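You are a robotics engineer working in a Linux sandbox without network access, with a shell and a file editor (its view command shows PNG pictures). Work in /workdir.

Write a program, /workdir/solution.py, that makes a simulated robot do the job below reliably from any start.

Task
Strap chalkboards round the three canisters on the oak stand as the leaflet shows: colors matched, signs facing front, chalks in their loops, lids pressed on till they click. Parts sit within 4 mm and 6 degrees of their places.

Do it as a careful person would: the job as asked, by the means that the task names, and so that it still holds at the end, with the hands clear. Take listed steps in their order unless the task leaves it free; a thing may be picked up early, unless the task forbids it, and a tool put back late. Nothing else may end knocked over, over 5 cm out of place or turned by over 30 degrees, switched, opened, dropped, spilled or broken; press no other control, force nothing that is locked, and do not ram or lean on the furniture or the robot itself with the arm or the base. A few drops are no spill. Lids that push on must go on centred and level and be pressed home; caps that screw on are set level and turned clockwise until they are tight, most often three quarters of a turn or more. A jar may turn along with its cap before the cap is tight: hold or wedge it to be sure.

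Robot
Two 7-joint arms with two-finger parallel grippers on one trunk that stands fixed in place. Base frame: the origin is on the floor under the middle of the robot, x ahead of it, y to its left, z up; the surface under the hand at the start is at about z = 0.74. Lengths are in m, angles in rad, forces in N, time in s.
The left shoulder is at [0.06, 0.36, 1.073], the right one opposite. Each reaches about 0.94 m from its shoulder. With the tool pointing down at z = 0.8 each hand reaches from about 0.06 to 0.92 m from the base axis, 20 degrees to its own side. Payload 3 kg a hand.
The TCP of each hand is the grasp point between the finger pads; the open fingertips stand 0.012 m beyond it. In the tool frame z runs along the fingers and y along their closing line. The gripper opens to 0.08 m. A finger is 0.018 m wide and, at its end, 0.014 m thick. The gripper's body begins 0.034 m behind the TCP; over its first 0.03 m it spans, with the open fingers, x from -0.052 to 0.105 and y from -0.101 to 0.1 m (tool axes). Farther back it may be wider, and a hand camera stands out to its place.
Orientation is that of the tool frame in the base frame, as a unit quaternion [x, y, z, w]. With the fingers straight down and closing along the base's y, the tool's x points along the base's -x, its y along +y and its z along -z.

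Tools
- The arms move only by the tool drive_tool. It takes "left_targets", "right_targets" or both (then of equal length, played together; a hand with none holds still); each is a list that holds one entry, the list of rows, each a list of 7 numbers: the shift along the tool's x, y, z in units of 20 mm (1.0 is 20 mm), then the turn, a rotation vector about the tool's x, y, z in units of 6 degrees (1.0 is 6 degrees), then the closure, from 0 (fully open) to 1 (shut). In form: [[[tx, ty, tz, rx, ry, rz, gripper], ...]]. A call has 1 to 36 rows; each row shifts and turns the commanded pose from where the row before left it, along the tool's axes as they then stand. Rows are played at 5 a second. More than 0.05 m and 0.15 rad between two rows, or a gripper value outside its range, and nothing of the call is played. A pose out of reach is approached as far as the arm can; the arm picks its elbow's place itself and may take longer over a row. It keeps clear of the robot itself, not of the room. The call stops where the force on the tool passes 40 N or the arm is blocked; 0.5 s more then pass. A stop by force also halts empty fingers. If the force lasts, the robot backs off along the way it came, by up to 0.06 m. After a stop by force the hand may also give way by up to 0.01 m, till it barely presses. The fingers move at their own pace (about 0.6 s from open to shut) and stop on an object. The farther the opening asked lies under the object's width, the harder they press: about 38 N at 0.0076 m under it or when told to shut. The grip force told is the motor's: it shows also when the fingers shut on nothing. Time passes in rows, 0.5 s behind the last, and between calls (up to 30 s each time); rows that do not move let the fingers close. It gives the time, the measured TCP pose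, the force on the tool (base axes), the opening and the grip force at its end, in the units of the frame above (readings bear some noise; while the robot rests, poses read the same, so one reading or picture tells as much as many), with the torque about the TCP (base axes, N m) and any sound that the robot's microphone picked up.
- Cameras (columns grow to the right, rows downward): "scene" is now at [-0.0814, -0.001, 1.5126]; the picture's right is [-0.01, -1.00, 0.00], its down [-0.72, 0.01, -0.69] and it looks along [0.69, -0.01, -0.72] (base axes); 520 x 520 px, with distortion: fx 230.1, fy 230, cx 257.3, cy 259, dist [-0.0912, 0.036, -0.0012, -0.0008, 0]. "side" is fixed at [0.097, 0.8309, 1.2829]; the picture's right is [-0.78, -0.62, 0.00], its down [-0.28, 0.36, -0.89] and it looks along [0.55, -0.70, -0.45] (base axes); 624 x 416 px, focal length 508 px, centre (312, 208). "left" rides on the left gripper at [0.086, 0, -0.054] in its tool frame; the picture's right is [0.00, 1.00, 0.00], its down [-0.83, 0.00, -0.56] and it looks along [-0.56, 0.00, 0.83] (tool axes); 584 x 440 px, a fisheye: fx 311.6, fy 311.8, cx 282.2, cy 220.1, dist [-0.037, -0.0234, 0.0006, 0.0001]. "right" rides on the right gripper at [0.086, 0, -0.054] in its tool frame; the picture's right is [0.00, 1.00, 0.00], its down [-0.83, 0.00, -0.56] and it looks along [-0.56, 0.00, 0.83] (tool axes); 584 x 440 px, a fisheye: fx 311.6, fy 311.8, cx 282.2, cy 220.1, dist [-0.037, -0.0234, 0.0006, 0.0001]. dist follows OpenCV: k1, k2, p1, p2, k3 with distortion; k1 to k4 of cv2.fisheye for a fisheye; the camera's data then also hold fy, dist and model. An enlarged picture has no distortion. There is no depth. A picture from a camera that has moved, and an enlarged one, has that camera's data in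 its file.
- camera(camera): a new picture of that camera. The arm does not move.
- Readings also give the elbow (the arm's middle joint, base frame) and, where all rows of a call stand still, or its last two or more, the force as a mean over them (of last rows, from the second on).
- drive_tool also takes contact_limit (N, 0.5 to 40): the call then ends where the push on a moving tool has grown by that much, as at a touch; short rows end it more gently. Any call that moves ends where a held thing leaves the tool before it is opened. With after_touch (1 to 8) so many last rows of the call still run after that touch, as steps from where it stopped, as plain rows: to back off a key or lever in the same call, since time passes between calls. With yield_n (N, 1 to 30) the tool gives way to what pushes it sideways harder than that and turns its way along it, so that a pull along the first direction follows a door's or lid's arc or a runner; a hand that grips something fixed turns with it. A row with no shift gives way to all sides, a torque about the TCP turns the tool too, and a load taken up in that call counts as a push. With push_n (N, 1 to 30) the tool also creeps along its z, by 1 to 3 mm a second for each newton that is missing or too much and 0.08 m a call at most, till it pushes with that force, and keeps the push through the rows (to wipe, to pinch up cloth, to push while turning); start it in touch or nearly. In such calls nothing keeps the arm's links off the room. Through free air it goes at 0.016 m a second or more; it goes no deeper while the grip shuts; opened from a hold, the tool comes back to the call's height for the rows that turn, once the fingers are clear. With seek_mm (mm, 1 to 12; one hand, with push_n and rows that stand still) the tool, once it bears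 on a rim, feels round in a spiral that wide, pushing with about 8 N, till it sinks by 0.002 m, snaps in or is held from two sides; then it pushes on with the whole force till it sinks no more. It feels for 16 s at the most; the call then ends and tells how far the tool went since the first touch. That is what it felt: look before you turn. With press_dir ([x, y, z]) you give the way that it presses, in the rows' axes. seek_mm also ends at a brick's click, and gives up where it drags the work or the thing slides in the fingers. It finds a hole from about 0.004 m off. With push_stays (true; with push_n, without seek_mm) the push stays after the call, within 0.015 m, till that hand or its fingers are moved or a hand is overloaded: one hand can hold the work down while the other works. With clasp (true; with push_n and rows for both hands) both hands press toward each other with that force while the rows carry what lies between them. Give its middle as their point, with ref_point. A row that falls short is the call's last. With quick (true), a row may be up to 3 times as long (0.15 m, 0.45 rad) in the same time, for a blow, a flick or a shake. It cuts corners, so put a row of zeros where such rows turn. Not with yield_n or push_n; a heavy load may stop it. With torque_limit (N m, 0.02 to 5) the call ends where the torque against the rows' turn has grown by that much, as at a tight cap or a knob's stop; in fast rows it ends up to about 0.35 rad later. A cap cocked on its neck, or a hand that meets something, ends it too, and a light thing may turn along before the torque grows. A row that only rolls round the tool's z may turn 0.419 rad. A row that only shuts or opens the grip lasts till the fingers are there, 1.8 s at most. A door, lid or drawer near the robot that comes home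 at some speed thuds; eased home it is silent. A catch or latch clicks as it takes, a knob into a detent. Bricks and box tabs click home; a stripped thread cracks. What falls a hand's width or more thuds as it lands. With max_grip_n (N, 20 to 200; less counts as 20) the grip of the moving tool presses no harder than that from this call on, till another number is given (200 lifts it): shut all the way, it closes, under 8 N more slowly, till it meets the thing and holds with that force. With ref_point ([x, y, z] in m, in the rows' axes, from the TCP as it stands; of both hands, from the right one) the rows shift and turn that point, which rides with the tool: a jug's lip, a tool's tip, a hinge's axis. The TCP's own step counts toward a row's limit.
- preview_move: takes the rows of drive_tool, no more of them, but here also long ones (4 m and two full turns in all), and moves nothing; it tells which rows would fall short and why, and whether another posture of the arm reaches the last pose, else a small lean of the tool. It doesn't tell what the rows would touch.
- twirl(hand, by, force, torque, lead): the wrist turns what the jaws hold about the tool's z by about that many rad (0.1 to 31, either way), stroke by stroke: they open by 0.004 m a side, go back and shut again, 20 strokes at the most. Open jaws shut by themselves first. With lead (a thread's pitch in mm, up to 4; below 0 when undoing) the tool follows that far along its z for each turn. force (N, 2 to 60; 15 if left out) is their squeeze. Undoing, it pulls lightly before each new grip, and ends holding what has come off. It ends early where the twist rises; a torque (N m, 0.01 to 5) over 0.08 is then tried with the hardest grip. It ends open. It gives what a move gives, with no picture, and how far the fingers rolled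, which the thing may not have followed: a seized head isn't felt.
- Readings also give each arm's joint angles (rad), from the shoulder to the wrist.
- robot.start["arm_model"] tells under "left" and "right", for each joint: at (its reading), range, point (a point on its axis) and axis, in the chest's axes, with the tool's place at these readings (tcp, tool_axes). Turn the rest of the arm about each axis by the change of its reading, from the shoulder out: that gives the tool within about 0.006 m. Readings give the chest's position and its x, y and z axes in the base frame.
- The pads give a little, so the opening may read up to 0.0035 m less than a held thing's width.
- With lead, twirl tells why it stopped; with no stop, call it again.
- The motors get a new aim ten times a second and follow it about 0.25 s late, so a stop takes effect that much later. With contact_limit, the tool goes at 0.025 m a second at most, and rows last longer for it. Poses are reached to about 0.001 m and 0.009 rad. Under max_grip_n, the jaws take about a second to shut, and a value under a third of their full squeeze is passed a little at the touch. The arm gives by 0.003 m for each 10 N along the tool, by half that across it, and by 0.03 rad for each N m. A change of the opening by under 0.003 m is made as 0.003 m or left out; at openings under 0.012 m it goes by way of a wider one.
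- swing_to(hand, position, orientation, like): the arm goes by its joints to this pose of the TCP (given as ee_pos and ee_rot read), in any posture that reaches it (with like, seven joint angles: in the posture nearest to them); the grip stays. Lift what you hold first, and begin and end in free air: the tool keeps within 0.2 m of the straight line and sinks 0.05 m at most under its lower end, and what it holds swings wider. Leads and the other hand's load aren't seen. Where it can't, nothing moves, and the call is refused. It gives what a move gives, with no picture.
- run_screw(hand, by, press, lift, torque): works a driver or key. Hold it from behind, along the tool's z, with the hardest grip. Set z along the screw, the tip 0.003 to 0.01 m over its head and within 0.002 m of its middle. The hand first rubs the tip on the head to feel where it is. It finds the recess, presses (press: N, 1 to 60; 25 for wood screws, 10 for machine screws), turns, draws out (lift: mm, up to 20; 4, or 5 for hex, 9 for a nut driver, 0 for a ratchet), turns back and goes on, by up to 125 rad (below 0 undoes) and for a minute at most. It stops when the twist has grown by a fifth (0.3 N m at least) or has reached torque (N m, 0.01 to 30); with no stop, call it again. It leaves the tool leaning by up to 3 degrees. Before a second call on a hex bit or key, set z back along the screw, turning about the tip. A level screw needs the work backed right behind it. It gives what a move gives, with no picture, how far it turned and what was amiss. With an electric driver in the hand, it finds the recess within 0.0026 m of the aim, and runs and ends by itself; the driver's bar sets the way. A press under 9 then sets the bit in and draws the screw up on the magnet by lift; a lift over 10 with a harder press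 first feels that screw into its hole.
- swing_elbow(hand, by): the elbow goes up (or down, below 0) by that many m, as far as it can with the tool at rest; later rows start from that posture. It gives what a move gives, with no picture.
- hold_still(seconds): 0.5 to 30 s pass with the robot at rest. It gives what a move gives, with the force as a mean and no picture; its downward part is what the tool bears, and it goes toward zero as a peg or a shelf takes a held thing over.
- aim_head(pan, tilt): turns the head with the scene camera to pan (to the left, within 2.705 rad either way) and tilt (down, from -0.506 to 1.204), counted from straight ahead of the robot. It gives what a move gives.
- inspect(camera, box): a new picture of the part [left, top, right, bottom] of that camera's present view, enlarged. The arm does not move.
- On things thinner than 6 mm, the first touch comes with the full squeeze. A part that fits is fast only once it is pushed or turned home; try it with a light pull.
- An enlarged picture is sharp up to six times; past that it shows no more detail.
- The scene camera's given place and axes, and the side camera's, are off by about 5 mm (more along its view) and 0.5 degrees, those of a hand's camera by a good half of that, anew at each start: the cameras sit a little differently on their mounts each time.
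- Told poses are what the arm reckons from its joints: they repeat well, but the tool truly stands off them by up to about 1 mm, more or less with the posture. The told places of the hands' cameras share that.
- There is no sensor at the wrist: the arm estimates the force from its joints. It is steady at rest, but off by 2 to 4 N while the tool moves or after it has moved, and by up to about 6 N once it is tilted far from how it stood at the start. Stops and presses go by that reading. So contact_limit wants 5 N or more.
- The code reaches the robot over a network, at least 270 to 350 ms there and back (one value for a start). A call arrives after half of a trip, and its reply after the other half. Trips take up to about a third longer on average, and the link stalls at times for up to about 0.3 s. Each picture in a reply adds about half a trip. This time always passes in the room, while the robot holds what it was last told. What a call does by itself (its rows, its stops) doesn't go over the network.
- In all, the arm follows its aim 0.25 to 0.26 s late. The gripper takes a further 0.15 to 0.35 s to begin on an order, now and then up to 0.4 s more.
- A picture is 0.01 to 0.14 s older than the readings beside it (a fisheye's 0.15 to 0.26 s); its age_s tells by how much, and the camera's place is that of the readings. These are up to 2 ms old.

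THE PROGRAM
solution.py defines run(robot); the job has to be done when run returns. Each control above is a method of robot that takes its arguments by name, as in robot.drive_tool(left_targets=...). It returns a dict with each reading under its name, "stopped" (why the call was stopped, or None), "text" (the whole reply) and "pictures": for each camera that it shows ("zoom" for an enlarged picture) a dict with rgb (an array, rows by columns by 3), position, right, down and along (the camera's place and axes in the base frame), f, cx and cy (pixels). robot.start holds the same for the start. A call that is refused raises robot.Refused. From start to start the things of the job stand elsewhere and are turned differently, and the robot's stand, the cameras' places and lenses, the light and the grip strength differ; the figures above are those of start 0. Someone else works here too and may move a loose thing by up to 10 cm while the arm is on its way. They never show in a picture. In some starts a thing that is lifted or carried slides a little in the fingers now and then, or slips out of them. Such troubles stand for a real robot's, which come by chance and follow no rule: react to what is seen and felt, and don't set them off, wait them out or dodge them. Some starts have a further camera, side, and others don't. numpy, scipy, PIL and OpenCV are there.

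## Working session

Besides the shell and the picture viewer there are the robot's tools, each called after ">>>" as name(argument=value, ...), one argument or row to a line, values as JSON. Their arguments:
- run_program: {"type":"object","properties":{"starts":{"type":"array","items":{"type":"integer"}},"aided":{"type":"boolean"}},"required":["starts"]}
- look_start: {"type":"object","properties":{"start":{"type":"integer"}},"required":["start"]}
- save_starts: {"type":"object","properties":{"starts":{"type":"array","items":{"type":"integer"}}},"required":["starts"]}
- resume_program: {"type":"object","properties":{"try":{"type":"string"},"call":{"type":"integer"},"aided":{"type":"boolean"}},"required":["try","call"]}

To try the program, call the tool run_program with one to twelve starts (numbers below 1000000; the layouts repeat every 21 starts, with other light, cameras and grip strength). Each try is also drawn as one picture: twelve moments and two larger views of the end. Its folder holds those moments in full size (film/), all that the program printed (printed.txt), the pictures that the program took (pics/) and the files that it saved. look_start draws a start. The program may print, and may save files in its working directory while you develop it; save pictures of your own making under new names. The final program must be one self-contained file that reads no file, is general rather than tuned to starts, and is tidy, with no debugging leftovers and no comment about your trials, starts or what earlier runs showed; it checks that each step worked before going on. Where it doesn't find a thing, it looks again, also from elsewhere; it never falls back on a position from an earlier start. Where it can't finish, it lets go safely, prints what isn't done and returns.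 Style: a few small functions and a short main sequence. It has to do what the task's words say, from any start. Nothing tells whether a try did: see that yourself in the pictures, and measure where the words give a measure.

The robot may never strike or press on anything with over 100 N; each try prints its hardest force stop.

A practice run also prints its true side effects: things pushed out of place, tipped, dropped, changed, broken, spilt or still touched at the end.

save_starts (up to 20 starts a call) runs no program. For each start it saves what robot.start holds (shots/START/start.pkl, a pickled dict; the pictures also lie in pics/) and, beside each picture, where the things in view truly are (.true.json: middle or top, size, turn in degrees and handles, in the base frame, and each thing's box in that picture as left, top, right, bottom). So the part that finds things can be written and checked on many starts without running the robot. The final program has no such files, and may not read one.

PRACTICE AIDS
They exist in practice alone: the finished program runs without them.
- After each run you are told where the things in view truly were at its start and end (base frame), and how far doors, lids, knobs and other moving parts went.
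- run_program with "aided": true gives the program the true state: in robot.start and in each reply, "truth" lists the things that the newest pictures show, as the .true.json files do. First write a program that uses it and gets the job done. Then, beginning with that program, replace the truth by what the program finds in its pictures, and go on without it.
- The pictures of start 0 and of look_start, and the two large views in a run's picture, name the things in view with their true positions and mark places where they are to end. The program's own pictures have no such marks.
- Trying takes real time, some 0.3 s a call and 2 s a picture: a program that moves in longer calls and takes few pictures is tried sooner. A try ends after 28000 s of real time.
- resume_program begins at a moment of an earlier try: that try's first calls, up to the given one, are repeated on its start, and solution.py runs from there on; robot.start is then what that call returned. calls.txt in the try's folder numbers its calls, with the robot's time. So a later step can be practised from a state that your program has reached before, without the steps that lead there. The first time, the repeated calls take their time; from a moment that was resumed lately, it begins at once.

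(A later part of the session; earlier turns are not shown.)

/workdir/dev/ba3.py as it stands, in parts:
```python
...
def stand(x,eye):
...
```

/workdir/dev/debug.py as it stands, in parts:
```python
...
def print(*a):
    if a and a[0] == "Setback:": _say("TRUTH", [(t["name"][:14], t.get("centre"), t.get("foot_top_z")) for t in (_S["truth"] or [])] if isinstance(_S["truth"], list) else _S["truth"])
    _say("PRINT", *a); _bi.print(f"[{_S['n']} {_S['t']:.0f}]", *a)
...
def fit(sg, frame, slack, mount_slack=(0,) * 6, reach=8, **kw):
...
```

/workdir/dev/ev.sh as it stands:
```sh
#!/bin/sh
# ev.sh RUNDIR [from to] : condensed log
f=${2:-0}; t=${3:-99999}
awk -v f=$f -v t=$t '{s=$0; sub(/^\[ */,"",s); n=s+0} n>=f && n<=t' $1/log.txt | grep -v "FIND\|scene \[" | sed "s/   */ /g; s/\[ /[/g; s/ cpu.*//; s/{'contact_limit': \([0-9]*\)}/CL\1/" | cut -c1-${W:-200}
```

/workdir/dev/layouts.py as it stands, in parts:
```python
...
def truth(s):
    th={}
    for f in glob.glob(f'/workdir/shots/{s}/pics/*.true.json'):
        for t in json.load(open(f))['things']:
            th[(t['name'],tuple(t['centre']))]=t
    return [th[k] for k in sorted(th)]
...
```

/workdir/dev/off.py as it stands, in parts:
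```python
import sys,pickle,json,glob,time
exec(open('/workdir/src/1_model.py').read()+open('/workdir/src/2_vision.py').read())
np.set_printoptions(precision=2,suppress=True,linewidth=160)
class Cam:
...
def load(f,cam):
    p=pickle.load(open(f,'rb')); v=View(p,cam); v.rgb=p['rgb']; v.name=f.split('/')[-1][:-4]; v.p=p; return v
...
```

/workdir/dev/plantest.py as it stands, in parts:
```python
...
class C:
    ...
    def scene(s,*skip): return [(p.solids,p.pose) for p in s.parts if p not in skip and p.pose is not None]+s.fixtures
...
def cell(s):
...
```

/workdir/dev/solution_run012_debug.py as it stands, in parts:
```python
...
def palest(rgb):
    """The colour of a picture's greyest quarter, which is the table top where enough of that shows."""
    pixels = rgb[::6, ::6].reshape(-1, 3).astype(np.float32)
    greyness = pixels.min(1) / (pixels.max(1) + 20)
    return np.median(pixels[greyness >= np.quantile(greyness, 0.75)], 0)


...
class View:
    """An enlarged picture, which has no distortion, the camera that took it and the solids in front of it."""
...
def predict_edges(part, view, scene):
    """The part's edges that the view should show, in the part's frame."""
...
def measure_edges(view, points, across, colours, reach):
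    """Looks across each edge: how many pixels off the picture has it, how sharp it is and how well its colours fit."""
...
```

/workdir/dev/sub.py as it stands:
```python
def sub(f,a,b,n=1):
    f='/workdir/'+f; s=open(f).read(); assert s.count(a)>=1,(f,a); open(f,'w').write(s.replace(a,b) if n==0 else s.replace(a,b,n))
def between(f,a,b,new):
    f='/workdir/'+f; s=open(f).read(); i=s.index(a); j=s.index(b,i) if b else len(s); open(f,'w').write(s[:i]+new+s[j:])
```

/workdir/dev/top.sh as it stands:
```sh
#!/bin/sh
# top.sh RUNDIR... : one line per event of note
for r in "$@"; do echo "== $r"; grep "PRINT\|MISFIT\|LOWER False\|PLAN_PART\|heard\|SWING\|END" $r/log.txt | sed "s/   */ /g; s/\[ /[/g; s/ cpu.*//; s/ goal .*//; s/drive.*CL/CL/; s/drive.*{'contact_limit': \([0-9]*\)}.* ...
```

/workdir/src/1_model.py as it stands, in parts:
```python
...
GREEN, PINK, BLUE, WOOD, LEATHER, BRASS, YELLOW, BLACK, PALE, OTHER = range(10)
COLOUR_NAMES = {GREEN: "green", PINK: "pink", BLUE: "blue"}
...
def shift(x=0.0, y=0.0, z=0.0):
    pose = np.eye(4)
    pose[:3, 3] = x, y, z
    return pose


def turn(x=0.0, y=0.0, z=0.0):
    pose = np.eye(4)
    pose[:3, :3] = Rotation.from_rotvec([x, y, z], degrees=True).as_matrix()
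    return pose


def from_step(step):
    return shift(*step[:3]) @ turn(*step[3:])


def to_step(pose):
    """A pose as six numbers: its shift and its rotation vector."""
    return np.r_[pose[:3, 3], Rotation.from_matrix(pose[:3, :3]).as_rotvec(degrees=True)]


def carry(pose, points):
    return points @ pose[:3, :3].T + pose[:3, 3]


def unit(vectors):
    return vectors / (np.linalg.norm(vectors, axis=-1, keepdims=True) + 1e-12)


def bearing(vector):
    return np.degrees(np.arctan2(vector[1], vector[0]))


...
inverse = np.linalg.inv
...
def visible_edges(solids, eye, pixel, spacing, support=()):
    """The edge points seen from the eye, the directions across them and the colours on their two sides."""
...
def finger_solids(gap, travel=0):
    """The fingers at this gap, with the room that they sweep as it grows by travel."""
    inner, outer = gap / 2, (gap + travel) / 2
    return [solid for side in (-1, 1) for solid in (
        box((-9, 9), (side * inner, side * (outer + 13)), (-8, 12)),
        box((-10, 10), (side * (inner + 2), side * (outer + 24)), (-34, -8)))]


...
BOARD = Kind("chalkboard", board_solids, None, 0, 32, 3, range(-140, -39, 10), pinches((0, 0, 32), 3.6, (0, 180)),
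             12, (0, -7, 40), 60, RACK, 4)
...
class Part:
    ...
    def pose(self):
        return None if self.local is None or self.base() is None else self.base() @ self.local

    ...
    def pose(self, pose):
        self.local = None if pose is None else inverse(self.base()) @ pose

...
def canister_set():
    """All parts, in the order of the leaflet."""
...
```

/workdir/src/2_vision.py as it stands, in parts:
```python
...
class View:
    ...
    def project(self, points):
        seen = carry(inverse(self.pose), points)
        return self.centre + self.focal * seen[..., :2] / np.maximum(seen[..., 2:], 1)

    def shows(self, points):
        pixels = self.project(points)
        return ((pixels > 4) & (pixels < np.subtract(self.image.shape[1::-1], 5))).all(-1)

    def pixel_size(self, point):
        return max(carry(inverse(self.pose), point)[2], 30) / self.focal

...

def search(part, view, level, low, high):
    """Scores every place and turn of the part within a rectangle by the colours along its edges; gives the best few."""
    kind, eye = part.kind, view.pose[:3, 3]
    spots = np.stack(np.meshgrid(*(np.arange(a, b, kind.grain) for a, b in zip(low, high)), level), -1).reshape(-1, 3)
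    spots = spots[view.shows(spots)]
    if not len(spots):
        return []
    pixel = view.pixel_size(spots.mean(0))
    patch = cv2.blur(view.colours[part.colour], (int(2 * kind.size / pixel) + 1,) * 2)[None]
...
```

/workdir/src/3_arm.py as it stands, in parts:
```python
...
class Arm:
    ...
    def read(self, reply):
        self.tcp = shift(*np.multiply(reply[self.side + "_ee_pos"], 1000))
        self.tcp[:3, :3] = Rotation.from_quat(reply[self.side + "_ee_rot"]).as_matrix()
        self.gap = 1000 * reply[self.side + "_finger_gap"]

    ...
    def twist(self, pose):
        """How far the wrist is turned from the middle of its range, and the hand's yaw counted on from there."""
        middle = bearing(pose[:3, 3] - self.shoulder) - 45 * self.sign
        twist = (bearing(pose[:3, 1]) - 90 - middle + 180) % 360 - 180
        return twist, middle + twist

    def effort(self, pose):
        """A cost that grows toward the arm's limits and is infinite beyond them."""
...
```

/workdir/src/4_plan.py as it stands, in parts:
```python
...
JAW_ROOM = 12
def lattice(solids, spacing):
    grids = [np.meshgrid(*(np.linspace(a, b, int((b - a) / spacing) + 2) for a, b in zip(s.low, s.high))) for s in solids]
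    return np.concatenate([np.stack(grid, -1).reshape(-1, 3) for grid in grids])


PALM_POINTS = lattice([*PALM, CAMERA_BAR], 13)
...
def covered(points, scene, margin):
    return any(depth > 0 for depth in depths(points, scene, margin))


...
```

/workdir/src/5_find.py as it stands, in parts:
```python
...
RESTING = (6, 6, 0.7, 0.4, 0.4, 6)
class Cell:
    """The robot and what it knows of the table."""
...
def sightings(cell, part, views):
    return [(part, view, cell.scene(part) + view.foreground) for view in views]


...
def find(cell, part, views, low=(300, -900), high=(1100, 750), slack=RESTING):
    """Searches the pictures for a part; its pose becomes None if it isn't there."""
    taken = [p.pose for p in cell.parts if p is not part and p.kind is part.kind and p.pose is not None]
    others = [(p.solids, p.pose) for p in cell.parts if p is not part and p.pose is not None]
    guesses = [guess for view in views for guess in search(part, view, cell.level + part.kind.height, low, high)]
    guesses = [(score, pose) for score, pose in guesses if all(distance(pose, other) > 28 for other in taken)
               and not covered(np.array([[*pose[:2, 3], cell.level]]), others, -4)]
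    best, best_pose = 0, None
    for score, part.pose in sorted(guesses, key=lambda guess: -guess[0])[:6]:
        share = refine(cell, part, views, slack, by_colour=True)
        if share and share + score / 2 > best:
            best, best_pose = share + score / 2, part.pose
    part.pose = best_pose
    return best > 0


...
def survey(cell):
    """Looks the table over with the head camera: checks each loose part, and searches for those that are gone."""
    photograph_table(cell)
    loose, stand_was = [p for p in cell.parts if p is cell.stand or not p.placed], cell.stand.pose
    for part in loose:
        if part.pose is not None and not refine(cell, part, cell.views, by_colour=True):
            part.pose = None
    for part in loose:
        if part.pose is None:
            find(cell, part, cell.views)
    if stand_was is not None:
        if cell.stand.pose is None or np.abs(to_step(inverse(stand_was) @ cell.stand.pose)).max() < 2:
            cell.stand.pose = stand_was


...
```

View /tmp/a.png

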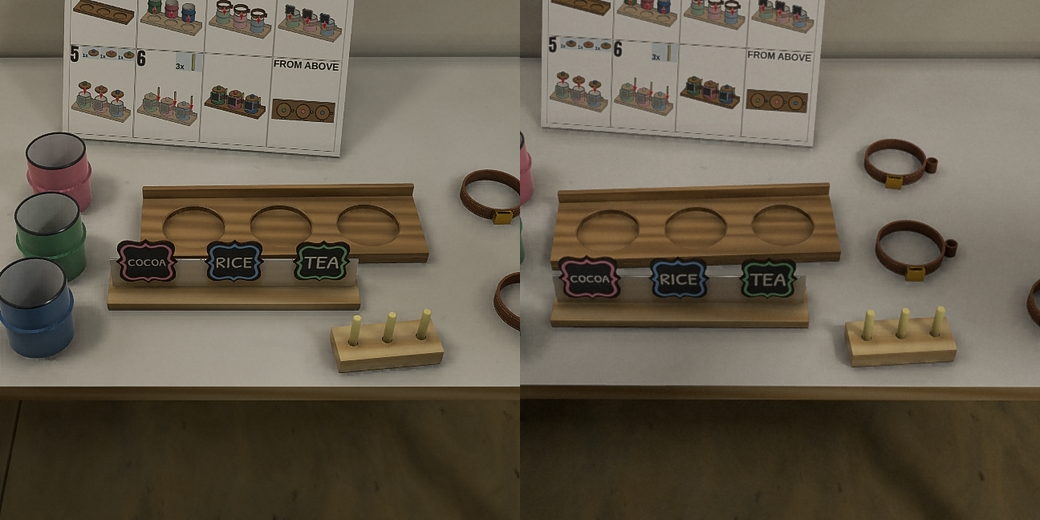

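```bash
cd /workdir && ls runs/014_start15/pics | tr '\n' ' ' | cut -c1-900; echo; grep -n "mount scene" runs/014_start15/log.txt; head -14 runs/014_start15/calls.txt | cut -c1-150; ls runs | tr '\n' ' '; python3 dev/sum.py runs/012_start* | grep -o "[a-z]*-[a-z] SLID[^|]*" | tr '\n' ' '; nproc; ls dev
```

```text
000_left.json 000_left.png 000_right.json 000_right.png 000_scene.json 000_scene.png 000_side.json 000_side.png 001_left.json 001_left.png 002_right.json 002_right.png 004_scene.json 004_scene.png 010_zoom.json 010_zoom.png 011_zoom.json 011_zoom.png 012_zoom.json 012_zoom.png 016_zoom.json 016_zoom.png 019_zoom.json 019_zoom.png 021_zoom.json 021_zoom.png 024_zoom.json 024_zoom.png 026_zoom.json 026_zoom.png 029_zoom.json 029_zoom.png 031_zoom.json 031_zoom.png 038_zoom.json 038_zoom.png 041_zoom.json 041_zoom.png 043_zoom.json 043_zoom.png 046_zoom.json 046_zoom.png 048_zoom.json 048_zoom.png 051_zoom.json 051_zoom.png 053_zoom.json 053_zoom.png 057_zoom.json 057_zoom.png 058_zoom.json 058_zoom.png 059_zoom.json 059_zoom.png 063_zoom.json 063_zoom.png 067_zoom.json 067_zoom.png 068_zoom.json 068_zoom.png 069_zoom.json 069_zoom.png 070_zoom.json 070_zoom.png 071_zoom.json 071_zoom.png 0

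59:[ 45  102.4]  mount scene [ 0.63 -1.51 -6.36  0.03 -0.25 -0.04] share 0.88
60:[ 45  102.4]  mount scene [ 2.13 -2.4  -6.8  -0.02 -0.34 -0.05] share 0.89
1 0.2 s camera
2 0.8 s camera
3 2.4 s aim_head
4 2.8 s camera
5 4.2 s drive_tool
6 7.1 s swing_to
7 8.4 s drive_tool
8 11.3 s swing_to
9 11.7 s inspect
10 12.4 s inspect
11 13.0 s inspect
12 39.9 s swing_to
13 41.4 s drive_tool
14 41.8 s inspect
002_start0 003_start0 004_start17 005_start0 006_start12 006_start6 007_start6 008_start12 008_start3 009_start12 009_start3 010_start12 010_start3 011_start12 011_start3 012_start0 012_start1 012_start13 012_start17 012_start2 012_start20 012_start4 012_start5 012_start6 012_start7 012_start8 012_start9 013_start17 014_start10 014_start11 014_start14 014_start15 014_start16 014_start17 014_start18 014_start19 014_start22 014_start3 014_start38 014_start5 lid-b SLID[2,3,-0] stand-c SLID[-1,0,5]  stand-c SLID[-1,2,7]  stand-c SLID[-1,-1,4]  stand-c SLID[-0,5,5]  chalkb-g SLID[-0,6,0] 2
ba.py
ba1.py
ba2.py
ba3.py
ba4.py
ba5.py
build.sh
col.py
debug.py
dimmodels.py
dims.py
e1.py
e2.py
e3.py
e4.py
ev.sh
layouts.py
leaf.py
lib.py
mk.sh
mounts.pkl
off.py
plantest.py
sheet.py
show.py
slips.sh
solution_run011_debug.py
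solution_run012_debug.py
sub.py
sum.py
top.sh
yaws.py
```

```bash
cd /workdir && cat > dev/heads.py <<'E'
# heads(run) -> list of triples of head views (calibrated mount), offline Cell
import sys,re,ast,glob,json,time,pickle
exec(''.join(open(f).read() for f in sorted(glob.glob('/workdir/src/[1-9]*.py'))))
np.set_printoptions(precision=2,suppress=True,linewidth=200)
exec(open('/workdir/dev/off.py').read().split('\n',3)[3])
def fake_arm(side):
    a=Arm.__new__(Arm); a.side=side; a.sign=1 if side=='left' else -1; a.shoulder=np.array([60,360*a.sign,1073.]); a.eye=shift(86,0,-54)@turn(y=-34)@turn(z=90); return a
def heads(run):
    log=open(run+'/log.txt').read(); m=re.findall(r'mount scene \[(.*?)\]',log)
    cam=Cam(); cam.name='scene'
    if m: cam.mount=from_step(np.array(m[-1].split(),float))
    cam.white=palest(cv2.imread(sorted(glob.glob(run+'/pics/*_scene.png'))[1])[...,::-1])
    fs=[f for f in sorted(glob.glob(run+'/pics/*_zoom.json'),key=lambda f:int(f.split('/')[-1].split('_')[0])) if json.load(open(f))['position'][2]>1.4]
    return cam,[fs[i:i+3] for i in range(0,len(fs)-2,3)]
def view(f,cam):
    p=json.load(open(f)); p['rgb']=cv2.imread(f[:-4]+'png')[...,::-1].copy(); v=View(p,cam); v.rgb=p['rgb']; return v
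def offline(cam,fs):
    c=Cell.__new__(Cell); c.parts=canister_set(); c.stand=c.parts[0]; c.level=740.; c.arms=[fake_arm('left'),fake_arm('right')]; c.head=cam
    c.views=[view(f,cam) for f in fs]; return c
def final(run):
    return ast.literal_eval([l for l in open(run+'/log.txt') if 'FINAL' in l][0].split('FINAL')[1].strip())
E
cat > /tmp/t1.py <<'E'
exec(open('/workdir/dev/heads.py').read())
for run in sys.argv[1:]:
    cam,T=heads(run); c=offline(cam,T[1]); st=[t for t in final(run) if 'stand' in t[0]][0]
    P=shift(st[1][0]*1e3,st[1][1]*1e3,740)@turn(z=st[2]); o=[]
    for boards in (0,1):
        if boards:
            c.stand.pose=None
            for p in c.parts:
                if p.kind in(BOARD,): find(c,p,c.views)
        for Q in (P,shift(x=15)@P@turn(z=180)):
            c.stand.pose=Q; s=fit(sightings(c,c.stand,c.views),Q,RESTING,reach=6,by_colour=True); o.append(s)
            # inner edges
            n=f=0
            for _,v,sc in sightings(c,c.stand,c.views):
                e=predict_edges(c.stand,v,sc)
                if len(e.points)<8: continue
                off,sh,m=measure_edges(v,carry(c.stand.pose,e.points),e.across@c.stand.pose[:3,:3].T,e.colours,3)
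                i=e.colours[:,0]==e.colours[:,1]; n+=i.sum(); f+=((abs(off)<1.5)&(sh>.1))[i].sum()
            o.append(f/max(n,1))
    print(run[-11:],np.array(o))
E
python3 /tmp/t1.py runs/014_start* runs/012_start{0,1,2,4,6,7,8,9,13,20}
```

```text
014_start10 [1.   0.98 0.67 0.48 1.   0.98 0.67 0.48]
014_start11 [1.   0.98 0.67 0.58 1.   0.98 0.67 0.58]
014_start14 [1.   0.98 0.65 0.58 1.   0.98 0.65 0.58]
014_start15 [0.78 0.92 0.62 0.62 1.   0.98 0.76 0.58]
014_start16 [1.   0.98 0.62 0.49 1.   0.98 0.62 0.49]
014_start17 [0.99 0.91 0.28 0.71 0.99 0.91 0.28 0.71]
014_start18 [0.82 0.95 0.69 0.55 1.   0.97 0.73 0.56]
014_start19 [0.89 0.96 0.69 0.64 1.   0.98 0.72 0.65]
014_start22 [0.96 0.98 0.65 0.52 0.98 0.97 0.65 0.52]
/014_start3 [1.   0.98 0.67 0.6  1.   0.98 0.67 0.59]
014_start38 [0.99 0.93 0.26 0.7  0.99 0.93 0.26 0.7 ]
/014_start5 [0.91 0.97 0.66 0.5  1.   0.97 0.68 0.5 ]Traceback (most recent call last):
  File "/tmp/t1.py", line 3, in <module>
    cam,T=heads(run); c=offline(cam,T[1]); st=[t for t in final(run) if 'stand' in t[0]][0]
                                                          ~~~~~^^^^^
  File "<string>", line 21, in final
IndexError: list index out of range
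```

```bash
cd /workdir && cat > /tmp/t2.py <<'E'
exec(open('/workdir/dev/heads.py').read())
cam,T=heads('runs/014_start17'); c=offline(cam,T[1])
for p in c.parts: find(c,p,c.views)
s=c.stand; goal=s.pose@turn(z=180)
for g in s.kind.grasps:
  for arm in c.arms:
    o=[]
    for P in (s.pose,goal):
        palm, opened, shutting = (carry(P @ g.pose, points) for points in (PALM_POINTS, lattice(finger_solids(g.width + JAW_ROOM), 4), lattice(finger_solids(g.width, JAW_ROOM), 4)))
        own=[(s.solids,P)]; others=c.scene(s)
        o+=['%.1f tw %.0f'%(arm.effort(P@g.pose),arm.twist(P@g.pose)[0]),covered(palm, others + own, 4.5), covered(shutting, others, 0.5),covered(opened, own, 0),'|']
    print(arm.side,to_step(g.pose),*o)
E
python3 /tmp/t2.py; dev/top.sh runs/013_start17 | head -20;  dev/top.sh runs/012_start17 | head -12
```

```text
left [  0.    56.    32.29   0.   168.     0.  ] inf tw 155 False False False | inf tw -28 False False False |
right [  0.    56.    32.29   0.   168.     0.  ] 0.0 tw 7 False False False | inf tw -168 False False False |
left [  0.  56.  31.   0. 180.   0.] inf tw 155 False False False | inf tw -28 False False False |
right [  0.  56.  31.   0. 180.   0.] 0.0 tw 7 False False False | inf tw -168 False False False |
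left [   0.     56.     32.29   -0.   -168.     -0.  ] inf tw 155 False False False | inf tw -28 False False False |
right [   0.     56.     32.29   -0.   -168.     -0.  ] 0.0 tw 7 False False False | inf tw -168 False False False |
left [   0.     56.     32.29 -179.01    0.     18.82] 3.0 tw -25 False False False | inf tw 152 False False False |
right [   0.     56.     32.29 -179.01    0.     18.82] inf tw -173 False False False | 0.2 tw 12 False False False |
left [   0.   56.   31. -180.    0.    0.] inf tw -25 False False False | inf tw 152 False False False |
right [   0.   56.   31. -180.    0.    0.] inf tw -173 False False False | 1.4 tw 12 False False False |
left [  0.    56.    32.29 179.01  -0.    18.82] inf tw -25 False False False | inf tw 152 False False False |
right [  0.    56.    32.29 179.01  -0.    18.82] inf tw -173 False False False | inf tw 12 False False False |
== runs/013_start17
== runs/012_start17
[42 101.8]  stand cost 1.5 right (8, 0) on None
[51 150.6] LOWER False off [-0.85 -0.9 15.35]
[54 154.5] LOWER False off [0.42 -1.36 16.47]
[57 158.3] LOWER False off [-1.18 0.06 17.78]
[60 161.9] LOWER False off [0.01 -0.07 16.01]
[63 165.8] LOWER False off [-0.84 0.13 17.07]
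[66 169.4] LOWER False off [0.62 -0.06 16.62]
[76 190.4] PRINT Setback: the stand would not go into its place
[78 197.4] SWING right [-0.32 -0.51 -0.57 2.43 -0.29 1.17 -0.71] 
[81 197.4]  stand cost 4.8 right (8, 12) on None
[91 224.6] LOWER False off [0.59 -0.66 15.61]grep: runs/013_start17/log.txt: No such file or directory
```

```bash
cd /workdir && W=190 dev/ev.sh runs/012_start17 42 56 | grep -v "fit#.*share 0.[0-4]"; cat runs/013_start17/printed.txt | head -20; ls runs/013_start17 runs/012_start17/film
```

```text
[42 101.8] SURVEY sts:753,-136,73 cag:696,126,9 cap:922,147,8 cab:564,137,-16 stg:847,-404,-105 stp:705,-406,-96 stb:630,-563,-90 chg:565,-198,-85 chp:548,11,-86 chb:557,-93,-86 lig:820,274,
[42 101.8] PLAN_PART stand cost 1.5 right (8, 0) on None goal [752.63 -535.8 739.81 0.2 -0.09 -107.17]
[43 132.9] drive r 23 [699.9 -119.2 831.5] F [1.6 -1.4 2.1] gap 20.5 [0.2 0.7 0.2 1.7 -0.2 0.8 -0.8] 
[44 132.9] fit#170 stand right [44] share 1.00 moved [-1.3 0.27 -0.4 0.02 0.33 -0.02] at [751.99 -136.96 739.52 -0.27 0.12 72.8 ]
[45 134.6] drive r 1 [698.5 -120.8 796.1] F [2. -0.6 1.3] gap 20.5 
[46 136.6] drive r 6 [699.1 -120.9 771.3] F [1.6 -0.7 4.3] gap 20.5 CL7 
[47 138.9] drive r 5 [699.1 -120.8 771.5] F [-1.1 -2.3 5.3] gap 7.9 
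[48 140.7] drive r 5 [698. -120.5 814.3] F [2.1 -2. -3.7] gap 7.9 
[49 148.0] drive r 31 [806.1 -551.9 796.9] F [1.1 -0.1 -2.8] gap 7.9 [-0. 1.1 -0.4 1.1 0.4 1. 1.5] 
[50 148.0] fit#171 stand right [50] share 0.70 moved [-1.32 -0.43 -0.34 -0.17 -0.1 0.07] at [751.91 -537.33 764.74 0.32 -0.64 -106.9 ]
[50 148.0] fit#172 stand right [50] share 0.70 moved [-1.39 -0.42 -2.83 -0.39 -0.11 0.08] at [752.01 -537.42 765.01 0.47 -0.86 -106.91]
[50 148.0] fit#173 stand right [50] share 0.73 moved [-0.11 -0.54 -3.11 0.05 -1.11 0.43] at [751.91 -536.39 761.73 -0.77 -1.14 -107.27]
[50 148.0] fit#174 stand right [50] share 0.71 moved [0.05 -0.41 -1.61 0.03 0.84 0.45] at [752.5 -534.99 756.2 1.05 0.2 -107.27]
[50 148.0] MEASURE_IN_HAND stand change [-1.32 -0.43 -0.34 -0.17 -0.1 0.07]
[51 150.6] drive r 5 [806.1 -551.7 786.9] F [0.7 -0.9 -3.7] gap 7.9 CL7 STOP row 5 (right hand): the force on the tool changed by as much as 
[51 150.6] LOWER False off [-0.85 -0.9 15.35]
[52 152.1] drive r 3 [806.6 -550.2 796.1] F [0.9 -0.1 -3.9] gap 7.9 
[53 152.1] fit#175 stand right [53] share 0.90 moved [-1.62 1.1 -0.49 0.35 0.89 -0.1 ] at [753.05 -536.81 764.65 0.78 0.03 -107.22]
[53 152.1] MEASURE_IN_HAND stand change [-1.62 1.1 -0.49 0.35 0.89 -0.1 ]
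[54 154.5] drive r 5 [806.8 -550.3 787.5] F [-0.3 0.1 -4. ] gap 7.9 CL7 STOP row 5 (right hand): the force on the tool changed by as much as 
[54 154.5] LOWER False off [0.42 -1.36 16.47]
[55 156.1] drive r 3 [806.3 -549.2 796.5] F [0.4 0.2 -4.6] gap 7.9 
[56 156.1] fit#176 stand right [56] share 0.91 moved [-0.2 -1.22 0.5 -0.44 1.43 0.07] at [752.08 -535.66 763.61 1.62 -0.72 -107.25]
[56 156.1] MEASURE_IN_HAND stand change [-0.2 -1.22 0.5 -0.44 1.43 0.07]
runs/012_start17/film:
00_0s.png
01_41s.png
02_56s.png
03_83s.png
04_102s.png
05_148s.png
06_166s.png
07_199s.png
08_222s.png
09_271s.png
10_303s.png
11_349s.png

runs/013_start17:
picscat: runs/013_start17/printed.txt: No such file or directory
```

```bash
cd /workdir && W=190 dev/ev.sh runs/014_start14 310 336 | grep -v "fit#\|TRUTH\|SURVEY" | head -32;  W=190 dev/ev.sh runs/014_start19 168 184 | grep -v "fit#\|TRUTH\|SURVEY"; grep "PLAN_PART lid" runs/014_start16/log.txt | cut -c1-170 | head -4
```

```text
[310 612.1] SWING left [299.6 700.2 1097.8] [-0.9 -0.4 -0. 2.4 -0. 1.1 -1. ] [-1. 0. 0. 2.2 0. 0.9 -1. ] 
[313 612.1] PLAN_PART lid (blue) cost 6.3 left (24, -26) on canister (blue) goal [777.06 -138.38 832.39 -0.18 -0.09 -27.23]
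[314 616.9] SWING left [706.6 382.2 974.9] [-0.4 0.3 0.3 2. 0.5 0.6 -1.3] [-0. 0. 0. 2.2 0. 0.9 -0.9] 
[315 618.9] drive l 5 [706.5 382.6 832.2] F [1.8 -0.7 -1. ] gap 35.6 
[317 620.7] drive l 1 [707.2 381.3 798.8] F [1.7 -1.2 0.2] gap 35.6 
[318 621.8] drive l 1 [706.5 382.4 798.1] F [1.6 -0.8 -0.2] gap 35.6 
[319 623.9] drive l 6 [706.9 381.9 772. ] F [1.6 -1.3 -0.6] gap 35.6 CL7 
[320 626.2] drive l 5 [706.9 382. 772. ] F [1.3 -1.5 -0.7] gap 22.5 
[321 628.2] drive l 5 [706.7 381.9 817.1] F [1.9 -1.6 -2. ] gap 22.5 
[322 635.1] drive l 28 [789.1 -149. 914. ] F [1.1 -0.8 -0.1] gap 22.5 [0.7 1.3 -0.1 0.5 0. 0.8 0.2] 
[323 636.1] drive l 1 [789. -148.8 912.6] F [1.3 -0.7 -0.3] gap 22.5 
[324 637.2] drive l 1 [789. -148.8 912.7] F [1.7 -0.7 -0.2] gap 22.5 
[325 638.3] drive l 1 [789.6 -148.2 910.8] F [0.7 -0.3 -0.4] gap 22.5 
[325 638.3] PRINT Setback: the left arm fell short
[326 640.3] drive l 5 [789.1 -147.4 955.4] F [1.7 -0.7 -1.1] gap 22.5 
[327 647.0] drive l 27 [722.8 363. 807.3] F [2.5 -1. -1.5] gap 22.5 [-0.4 0.7 0.4 1.9 0.4 0.3 -1.4] 
[328 647.0] MEASURE_IN_HAND lid (blue) change [0.23 -0.67 0.17 -0.24 -0.06 0.09]
[329 652.0] drive l 8 [705.9 382.1 775.6] F [2.7 -1.6 -0.4] gap 22.5 CL7 
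[330 653.1] drive l 1 [706.7 381.9 775.6] F [2.4 -1.8 -0.5] gap 22.5 CL7 
[331 654.2] drive l 1 [706.8 382. 775.7] F [2.4 -1.6 -0.6] gap 22.5 CL7 
[332 655.3] drive l 1 [706.8 382. 775.7] F [2.5 -1.6 -0.5] gap 22.5 CL7 
[333 656.8] drive l 3 [707.2 382.3 772.1] F [1.6 -1.5 2. ] gap 22.5 CL6 
[333 656.8] LOWER True off [-0.27 0.08 -0.15]
[334 659.1] drive l 5 [707.1 382.3 771.2] F [2.3 -1.3 -0.2] gap 36.5 
[335 661.2] drive l 5 [706.7 382.4 825.6] F [2.7 -1.1 -0.9] gap 36.5 
[335 661.2] PRINT Setback: the lid (blue) would not go into its place
[336 663.1] drive l 5 [707.3 381.9 975.2] F [1.1 -1.5 -0.5] gap 36.5 
[168 338.8] drive r 8 [858.9 -425.8 816.2] F [0.3 0.4 0.6] gap 34.1 
[170 340.5] drive r 1 [860.3 -426.9 783.5] F [0.1 1.7 -0.1] gap 34.1 
[171 341.5] drive r 1 [859.8 -426.9 779.8] F [0.6 1. 0.6] gap 34.1 
[172 343.6] drive r 6 [860.4 -427.2 754.3] F [1.3 0.6 0.3] gap 34.1 CL7 
[173 345.8] drive r 5 [860.2 -427.2 754.1] F [1.2 0.6 0.4] gap 22.0 
[174 347.6] drive r 5 [859.9 -426.9 798.8] F [0.3 0.7 0.2] gap 22.0 
[175 352.2] drive r 18 [670.4 -250.2 874.3] F [1.4 0. 0. ] gap 22.0 [0.4 0.4 -0.2 2.2 0.1 0.2 0.1] 
[176 352.2] MEASURE_IN_HAND strap (blue) change [-0.09 -0.65 0.08 -0. -0.15 0.11]
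[178 355.4] drive r 4 [670.7 -249.4 858.5] F [-0.4 0. 1.6] gap 22.0 CL7 
[179 361.0] drive r 22 [671.5 -248.3 816.2] F [1.5 0.2 0. ] gap 22.0 CL6 STOP row 22 (right hand): the force on the tool passed its limit at 4 
[179 361.0] LOWER True off [0.67 1.06 -0.64]
[180 363.2] drive r 5 [671.5 -248.2 816.5] F [1. 0.2 0.6] gap 34.0 
[181 365.1] drive r 5 [671.5 -248.7 871.1] F [0.1 0.8 -0.6] gap 34.0 
[183 365.1] MISFIT strap (blue) 0.60 True [-0.21 0.45 -0.34 0.05 0.02 -0.09]
[184 368.1] drive r 4 [670.7 -248.9 975.3] F [0.1 1.6 -0.3] gap 34.0 
[341  636.9] PLAN_PART lid (green) cost 1.8 left (24, -18) on canister (green) goal [813.33  32.11 833.68   0.06  -0.01 -33.36] cpu 0.1
[367  687.6] PLAN_PART lid (pink) cost 5.7 left (24, -26) on canister (pink) goal [807.7  -84.95 833.87   0.06  -0.04 -33.36] cpu 0.3
[395  741.8] PLAN_PART lid (pink) cost 5.7 left (24, -26) on canister (pink) goal [807.7  -84.95 833.87   0.06  -0.04 -33.36] cpu 0.4
[421  794.7] PLAN_PART lid (pink) cost 5.7 left (24, -26) on canister (pink) goal [807.7  -84.95 833.87   0.06  -0.04 -33.36] cpu 0.4
```

```bash
cd /workdir && W=230 dev/ev.sh runs/014_start16 228 254 | grep -v "fit#\|SURVEY" | head -22; grep -i "hardest" runs/014_start19/printed.txt; python3 - <<'E'
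import cv2,numpy as np,os
d='/workdir/runs/014_start16/v/'
ns=sorted(int(f[:-4]) for f in os.listdir(d)); print([n for n in ns if 235<n<256])
E
```

```text
[229 436.8] PLAN_PART chalkboard (green) cost 0.6 left (3.6, 0) on strap (green) goal [758.58 35.72 825.01 0.47 -0.11 -93.96]
[230 443.5] SWING left [583.2 -133.5 975.3] [1. 0.6 -0.2 1.6 -0. 0.9 0.7] [0.8 0. 0. 2.2 0. 0.9 0.7] 
[231 445.1] drive l 4 [583.7 -132.7 883.4] F [0.4 -0.2 -0.4] gap 14.6 
[233 449.1] drive l 13 [608.5 -135.1 892.2] F [-0.6 0.3 0.2] gap 14.6 [0.6 0.8 0.2 1.4 -0.2 1. -0.8] 
[235 451.0] drive l 1 [607.4 -135.9 857.3] F [-0.5 -0.5 -0.4] gap 14.6 
[236 453.0] drive l 6 [608.2 -134.6 831.3] F [0.5 -0.9 0. ] gap 14.6 CL7 
[237 455.2] drive l 5 [608.1 -134.6 830.8] F [0.6 -0.8 -0.1] gap 3.1 
[238 457.1] drive l 5 [608.4 -134.8 876.4] F [0.5 -0.4 -1.7] gap 3.1 
[239 459.1] drive l 12 [686.3 -40.7 899.2] F [0.1 -0.7 -0.8] gap 0.0 [0.5 0.8 0.1 1.3 -0.1 1. -1. ] STOP row 7 (left hand): the held thing left the tool; the commanded p ['heard: thud']
[240 461.4] drive l 5 [686.1 -41. 899.4] F [1. -0.3 -0.1] gap 16.0 
[241 463.2] drive l 5 [686. -40.6 954.2] F [0.4 -1.7 -0.1] gap 16.0 
[241 463.2] TRUTH [('oak stand', [0.811, -0.085, 0.758], [0.74, 0.776]), ('green enamel c', [0.814, 0.031, 0.795], [0.75, 0.84]), ('leather strap', [0.809, 0.023, 0.811], [0.802, 0.82]), ('green bordered', [0.715, -0.078, 0.745], 
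[241 463.2] PRINT Setback: the left arm was stopped: stopped in row 7 (left hand): the held thing left the tool; the commanded pose is now the measured one
[242 464.4] drive l 2 [686. -40.9 975. ] F [0.5 -0.6 -1.3] gap 16.0 
[243 467.8] SWING left [299.6 700.2 1098.2] [-0.9 -0.4 -0. 2.4 -0. 1.1 -0.9] [-1. 0. 0. 2.2 0. 0.9 -1. ] 
[246 467.8] PLAN_PART chalkboard (green) cost 0.6 left (3.6, 0) on strap (green) goal [758.58 35.72 825.01 0.47 -0.11 -93.96]
[247 476.2] SWING left [638.7 -68.8 975.1] [0.8 0.6 -0.2 1.6 0. 0.9 0.5] [0.6 0. 0. 2.2 0. 0.9 0.5] 
[248 478.0] drive l 4 [638.9 -68.3 883.4] F [0.8 -1. -0.6] gap 16.0 
[250 481.9] drive l 13 [662.4 -71.5 892.8] F [0.4 -0.6 1.7] gap 16.0 [0.5 0.8 0.2 1.3 -0.2 1. -1. ] 
[252 484.7] drive l 5 [662.3 -71.9 892.5] F [0.5 -0.5 1. ] gap 16.0 
[253 486.5] drive l 5 [662.2 -71.4 947.2] F [1. -0.6 -0.6] gap 16.0 
[253 486.5] TRUTH [('oak stand', [0.811, -0.085, 0.758], [0.74, 0.776]), ('green enamel c', [0.814, 0.031, 0.795], [0.75, 0.84]), ('leather strap', [0.809, 0.023, 0.811], [0.802, 0.82]), ('green bordered', [0.715, -0.078, 0.745], 
[244, 245, 246, 249, 251]
```

```bash
cd /workdir && python3 - <<'E'
import cv2,numpy as np,os
d='/workdir/runs/014_start16/v/'
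ims=[cv2.resize(cv2.imread(d+f'{n}.png'),(480,480)) for n in (245,249,251)]
cv2.imwrite('/tmp/a.png',np.hstack(ims))
E
cat runs/014_start16/printed.txt | tail -5 | cut -c1-200
```

```text
[458 871] Setback: the left arm fell short
[468 892] Setback: the lid (pink) would not go into its place
[484 924] Setback: the left arm fell short
[492 944] Setback: the lid (pink) would not go into its place
[606 1149] Not done: chalkboard (green), lid (pink)
```

View /tmp/a.png

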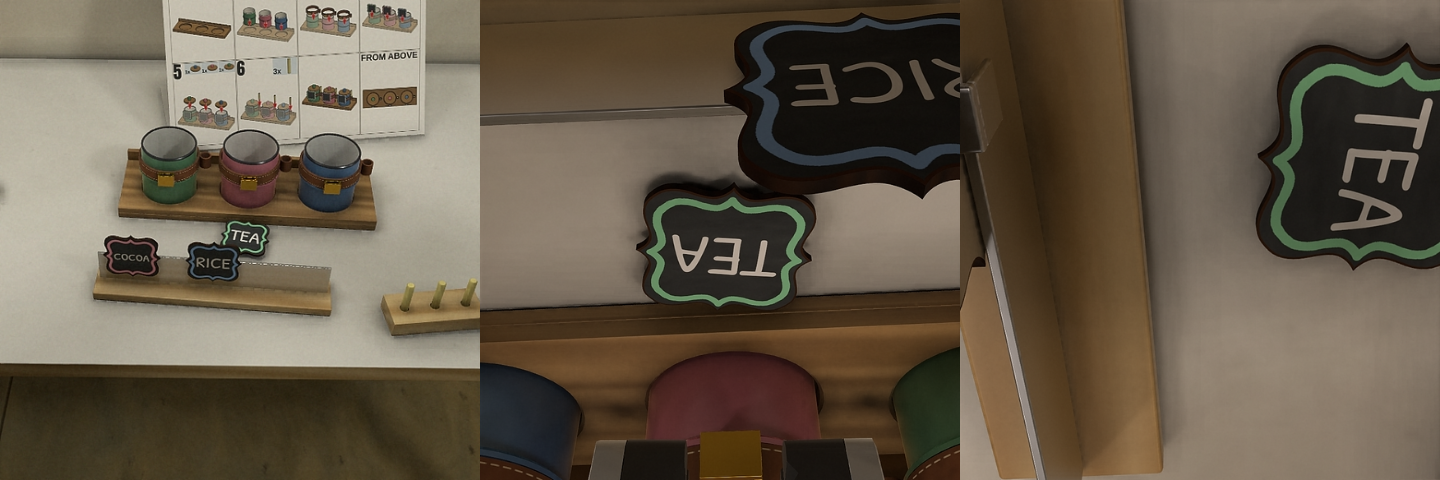

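```bash
cd /workdir && cp -r src dev/src_run014 && cat > /tmp/e.py <<'E'
import sys; sys.path.insert(0,'/workdir/dev')
from sub import *
between('src/2_vision.py','def search(',None,'''def search(part, view, attitudes, level, low, high):
    """Scores the part by the colours along its edges, at every spot within a rectangle and in every attitude,
    which is given in a frame on the spot whose x points away from the camera. Gives the best few poses."""
    kind, eye = part.kind, view.pose[:3, 3]
    spots = np.stack(np.meshgrid(*(np.arange(a, b, kind.grain) for a, b in zip(low, high)), level), -1).reshape(-1, 3)
    core = np.mean([carry(attitude, np.array([0, 0, kind.core])) for attitude in attitudes], 0)
    spots = spots[view.shows(spots + core)]
    if not len(spots):
        return []
    pixel = view.pixel_size(spots.mean(0) + core)
    patch = cv2.blur(view.colours[part.colour], (int(2 * kind.size / pixel) + 1,) * 2)[None]
    spots = spots[view.read(patch, 0, view.project(spots + core)) > 0.06]
    if not len(spots):
        return []
    maps = np.array([cv2.blur(m, (int(kind.grain / pixel) | 1,) * 2) for m in view.colours])
    away = unit((spots - eye) * [1, 1, 0])
    axes = np.stack([away, np.cross([0, 0, 1], away), np.tile([0, 0, 1], (len(spots), 1))], 1)
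    typical_eye = np.median(np.einsum("sij,sj->si", axes, eye - spots), 0)
    scores = []
    for attitude in attitudes:
        points, across, colours = visible_edges(part.solids, carry(inverse(attitude), typical_eye), 0.1, kind.grain, kind.support)
        use = np.flatnonzero(colours[:, 0] != colours[:, 1])
        use = use[::len(use) // 120 + 1]
        a, b = (view.project(spots[:, None] + carry(attitude, (points + side * kind.grain / 2 * across)[use]) @ axes)
                for side in (-1, 1))
        contrast = [view.read(maps, colours[use, 0], a) - view.read(maps, colours[use, 0], b),
                    view.read(maps, colours[use, 1], b) - view.read(maps, colours[use, 1], a)]
        painted = set(colours[use].ravel()) - {OTHER}
        scores.append(np.mean([np.hstack(contrast)[:, colours[use].T.ravel() == c].mean(1) for c in painted], 0))
    scores, best = np.array(scores), []
    while len(best) < 6 and scores.max() > 0.08:
        k, i = np.unravel_index(scores.argmax(), scores.shape)
        best.append((scores[k, i], shift(*spots[i]) @ turn(z=bearing(away[i])) @ attitudes[k]))
        alike = [attitude[:3, 0] @ attitudes[k][:3, 0] > -0.7 for attitude in attitudes]
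        scores[np.ix_(alike, np.linalg.norm(spots - spots[i], axis=1) < 25)] = 0
    return best
''')
sub('src/5_find.py','''    guesses = [guess for view in views for guess in search(part, view, cell.level + part.kind.height, low, high)]
''','''    attitudes = [shift(z=part.kind.height) @ turn(z=angle) for angle in part.kind.turns]
    guesses = [guess for view in views for guess in search(part, view, attitudes, cell.level, low, high)]
''')
sub('src/5_find.py','''    for part in loose:
        if part.pose is None:
            find(cell, part, cell.views)
''','''    for part in sorted(loose, key=lambda p: p is cell.stand):
        if part.pose is None:
            find(cell, part, cell.views)
''')
E
python3 /tmp/e.py; cat > /tmp/t3.py <<'E'
exec(open('/workdir/dev/heads.py').read())
from layouts import truth
for run in sys.argv[1:]:
    cam,T=heads(run); s=int(run.split('start')[1])%21
    if s==20 or len(T)<2: continue
    TT=truth(s)
    for k in (0,1):
        if k==0: m=cam.mount; cam.mount=np.eye(4)
        else: cam.mount=m
        c=offline(cam,T[k]); globals()['photograph_table']=lambda c:None; t=time.time(); survey(c); o=[]
        for p in c.parts:
            ts=[t for t in TT if t['name'].endswith(p.kind.name) and (p.kind.colour is not None or COLOUR_NAMES[p.colour] in t['name'])]
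            if p.pose is None: o.append(p.name+' None'); continue
            if not ts: continue
            ctr=carry(p.pose,p.middle); t_=min(ts,key=lambda t:np.hypot(*(ctr[:2]-np.array(t['centre'][:2])*1e3)))
            d=np.hypot(*(ctr[:2]-np.array(t_['centre'][:2])*1e3)); a=0 if p.round else (bearing(p.pose[:2,0])-t_['yaw']+180)%360-180
            if d>(7 if k else 22) or abs(a)>8: o.append('%s %.0f/%.0f'%(p.name,d,a))
        print(run[-11:],k,'%.0fs'%(time.time()-t),o,flush=True)
E
cd dev && (python3 /tmp/t3.py ../runs/014_start{15,18,17,19,5} > /tmp/o1 & python3 /tmp/t3.py ../runs/014_start{10,11,14,16,22} > /tmp/o2; wait; cat /tmp/o1 /tmp/o2)
```

```text
Traceback (most recent call last):
  File "/tmp/t3.py", line 2, in <module>
    from layouts import truth
ModuleNotFoundError: No module named 'layouts'
Traceback (most recent call last):
  File "/tmp/t3.py", line 2, in <module>
    from layouts import truth
ModuleNotFoundError: No module named 'layouts'
```

```bash
cd /workdir && sed -i '1a import sys; sys.path.insert(0,"/workdir/dev")' dev/heads.py && cp /tmp/t3.py dev/headtest.py && export OMP_NUM_THREADS=1 && (python3 dev/headtest.py runs/014_start{15,18,17,19,5} > /tmp/o1 & python3 dev/headtest.py runs/014_start{10,11,14,16,22} > /tmp/o2; wait; cat /tmp/o1 /tmp/o2)
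```

```text
014_start15 0 25s []
014_start15 1 23s ['strap (green) 70/1']
014_start18 0 19s []
014_start18 1 19s []
014_start17 0 23s []
014_start17 1 20s []
014_start19 0 23s []
014_start19 1 26s []
/014_start5 0 23s []
/014_start5 1 23s []
014_start10 0 26s []
014_start10 1 25s []
014_start11 0 19s []
014_start11 1 19s []
014_start14 0 22s []
014_start14 1 20s []
014_start16 0 22s ['strap (pink) 26/-1', 'strap (blue) 24/0']
014_start16 1 23s []
014_start22 0 23s ['lid (green) 22/0']
014_start22 1 24s []
```

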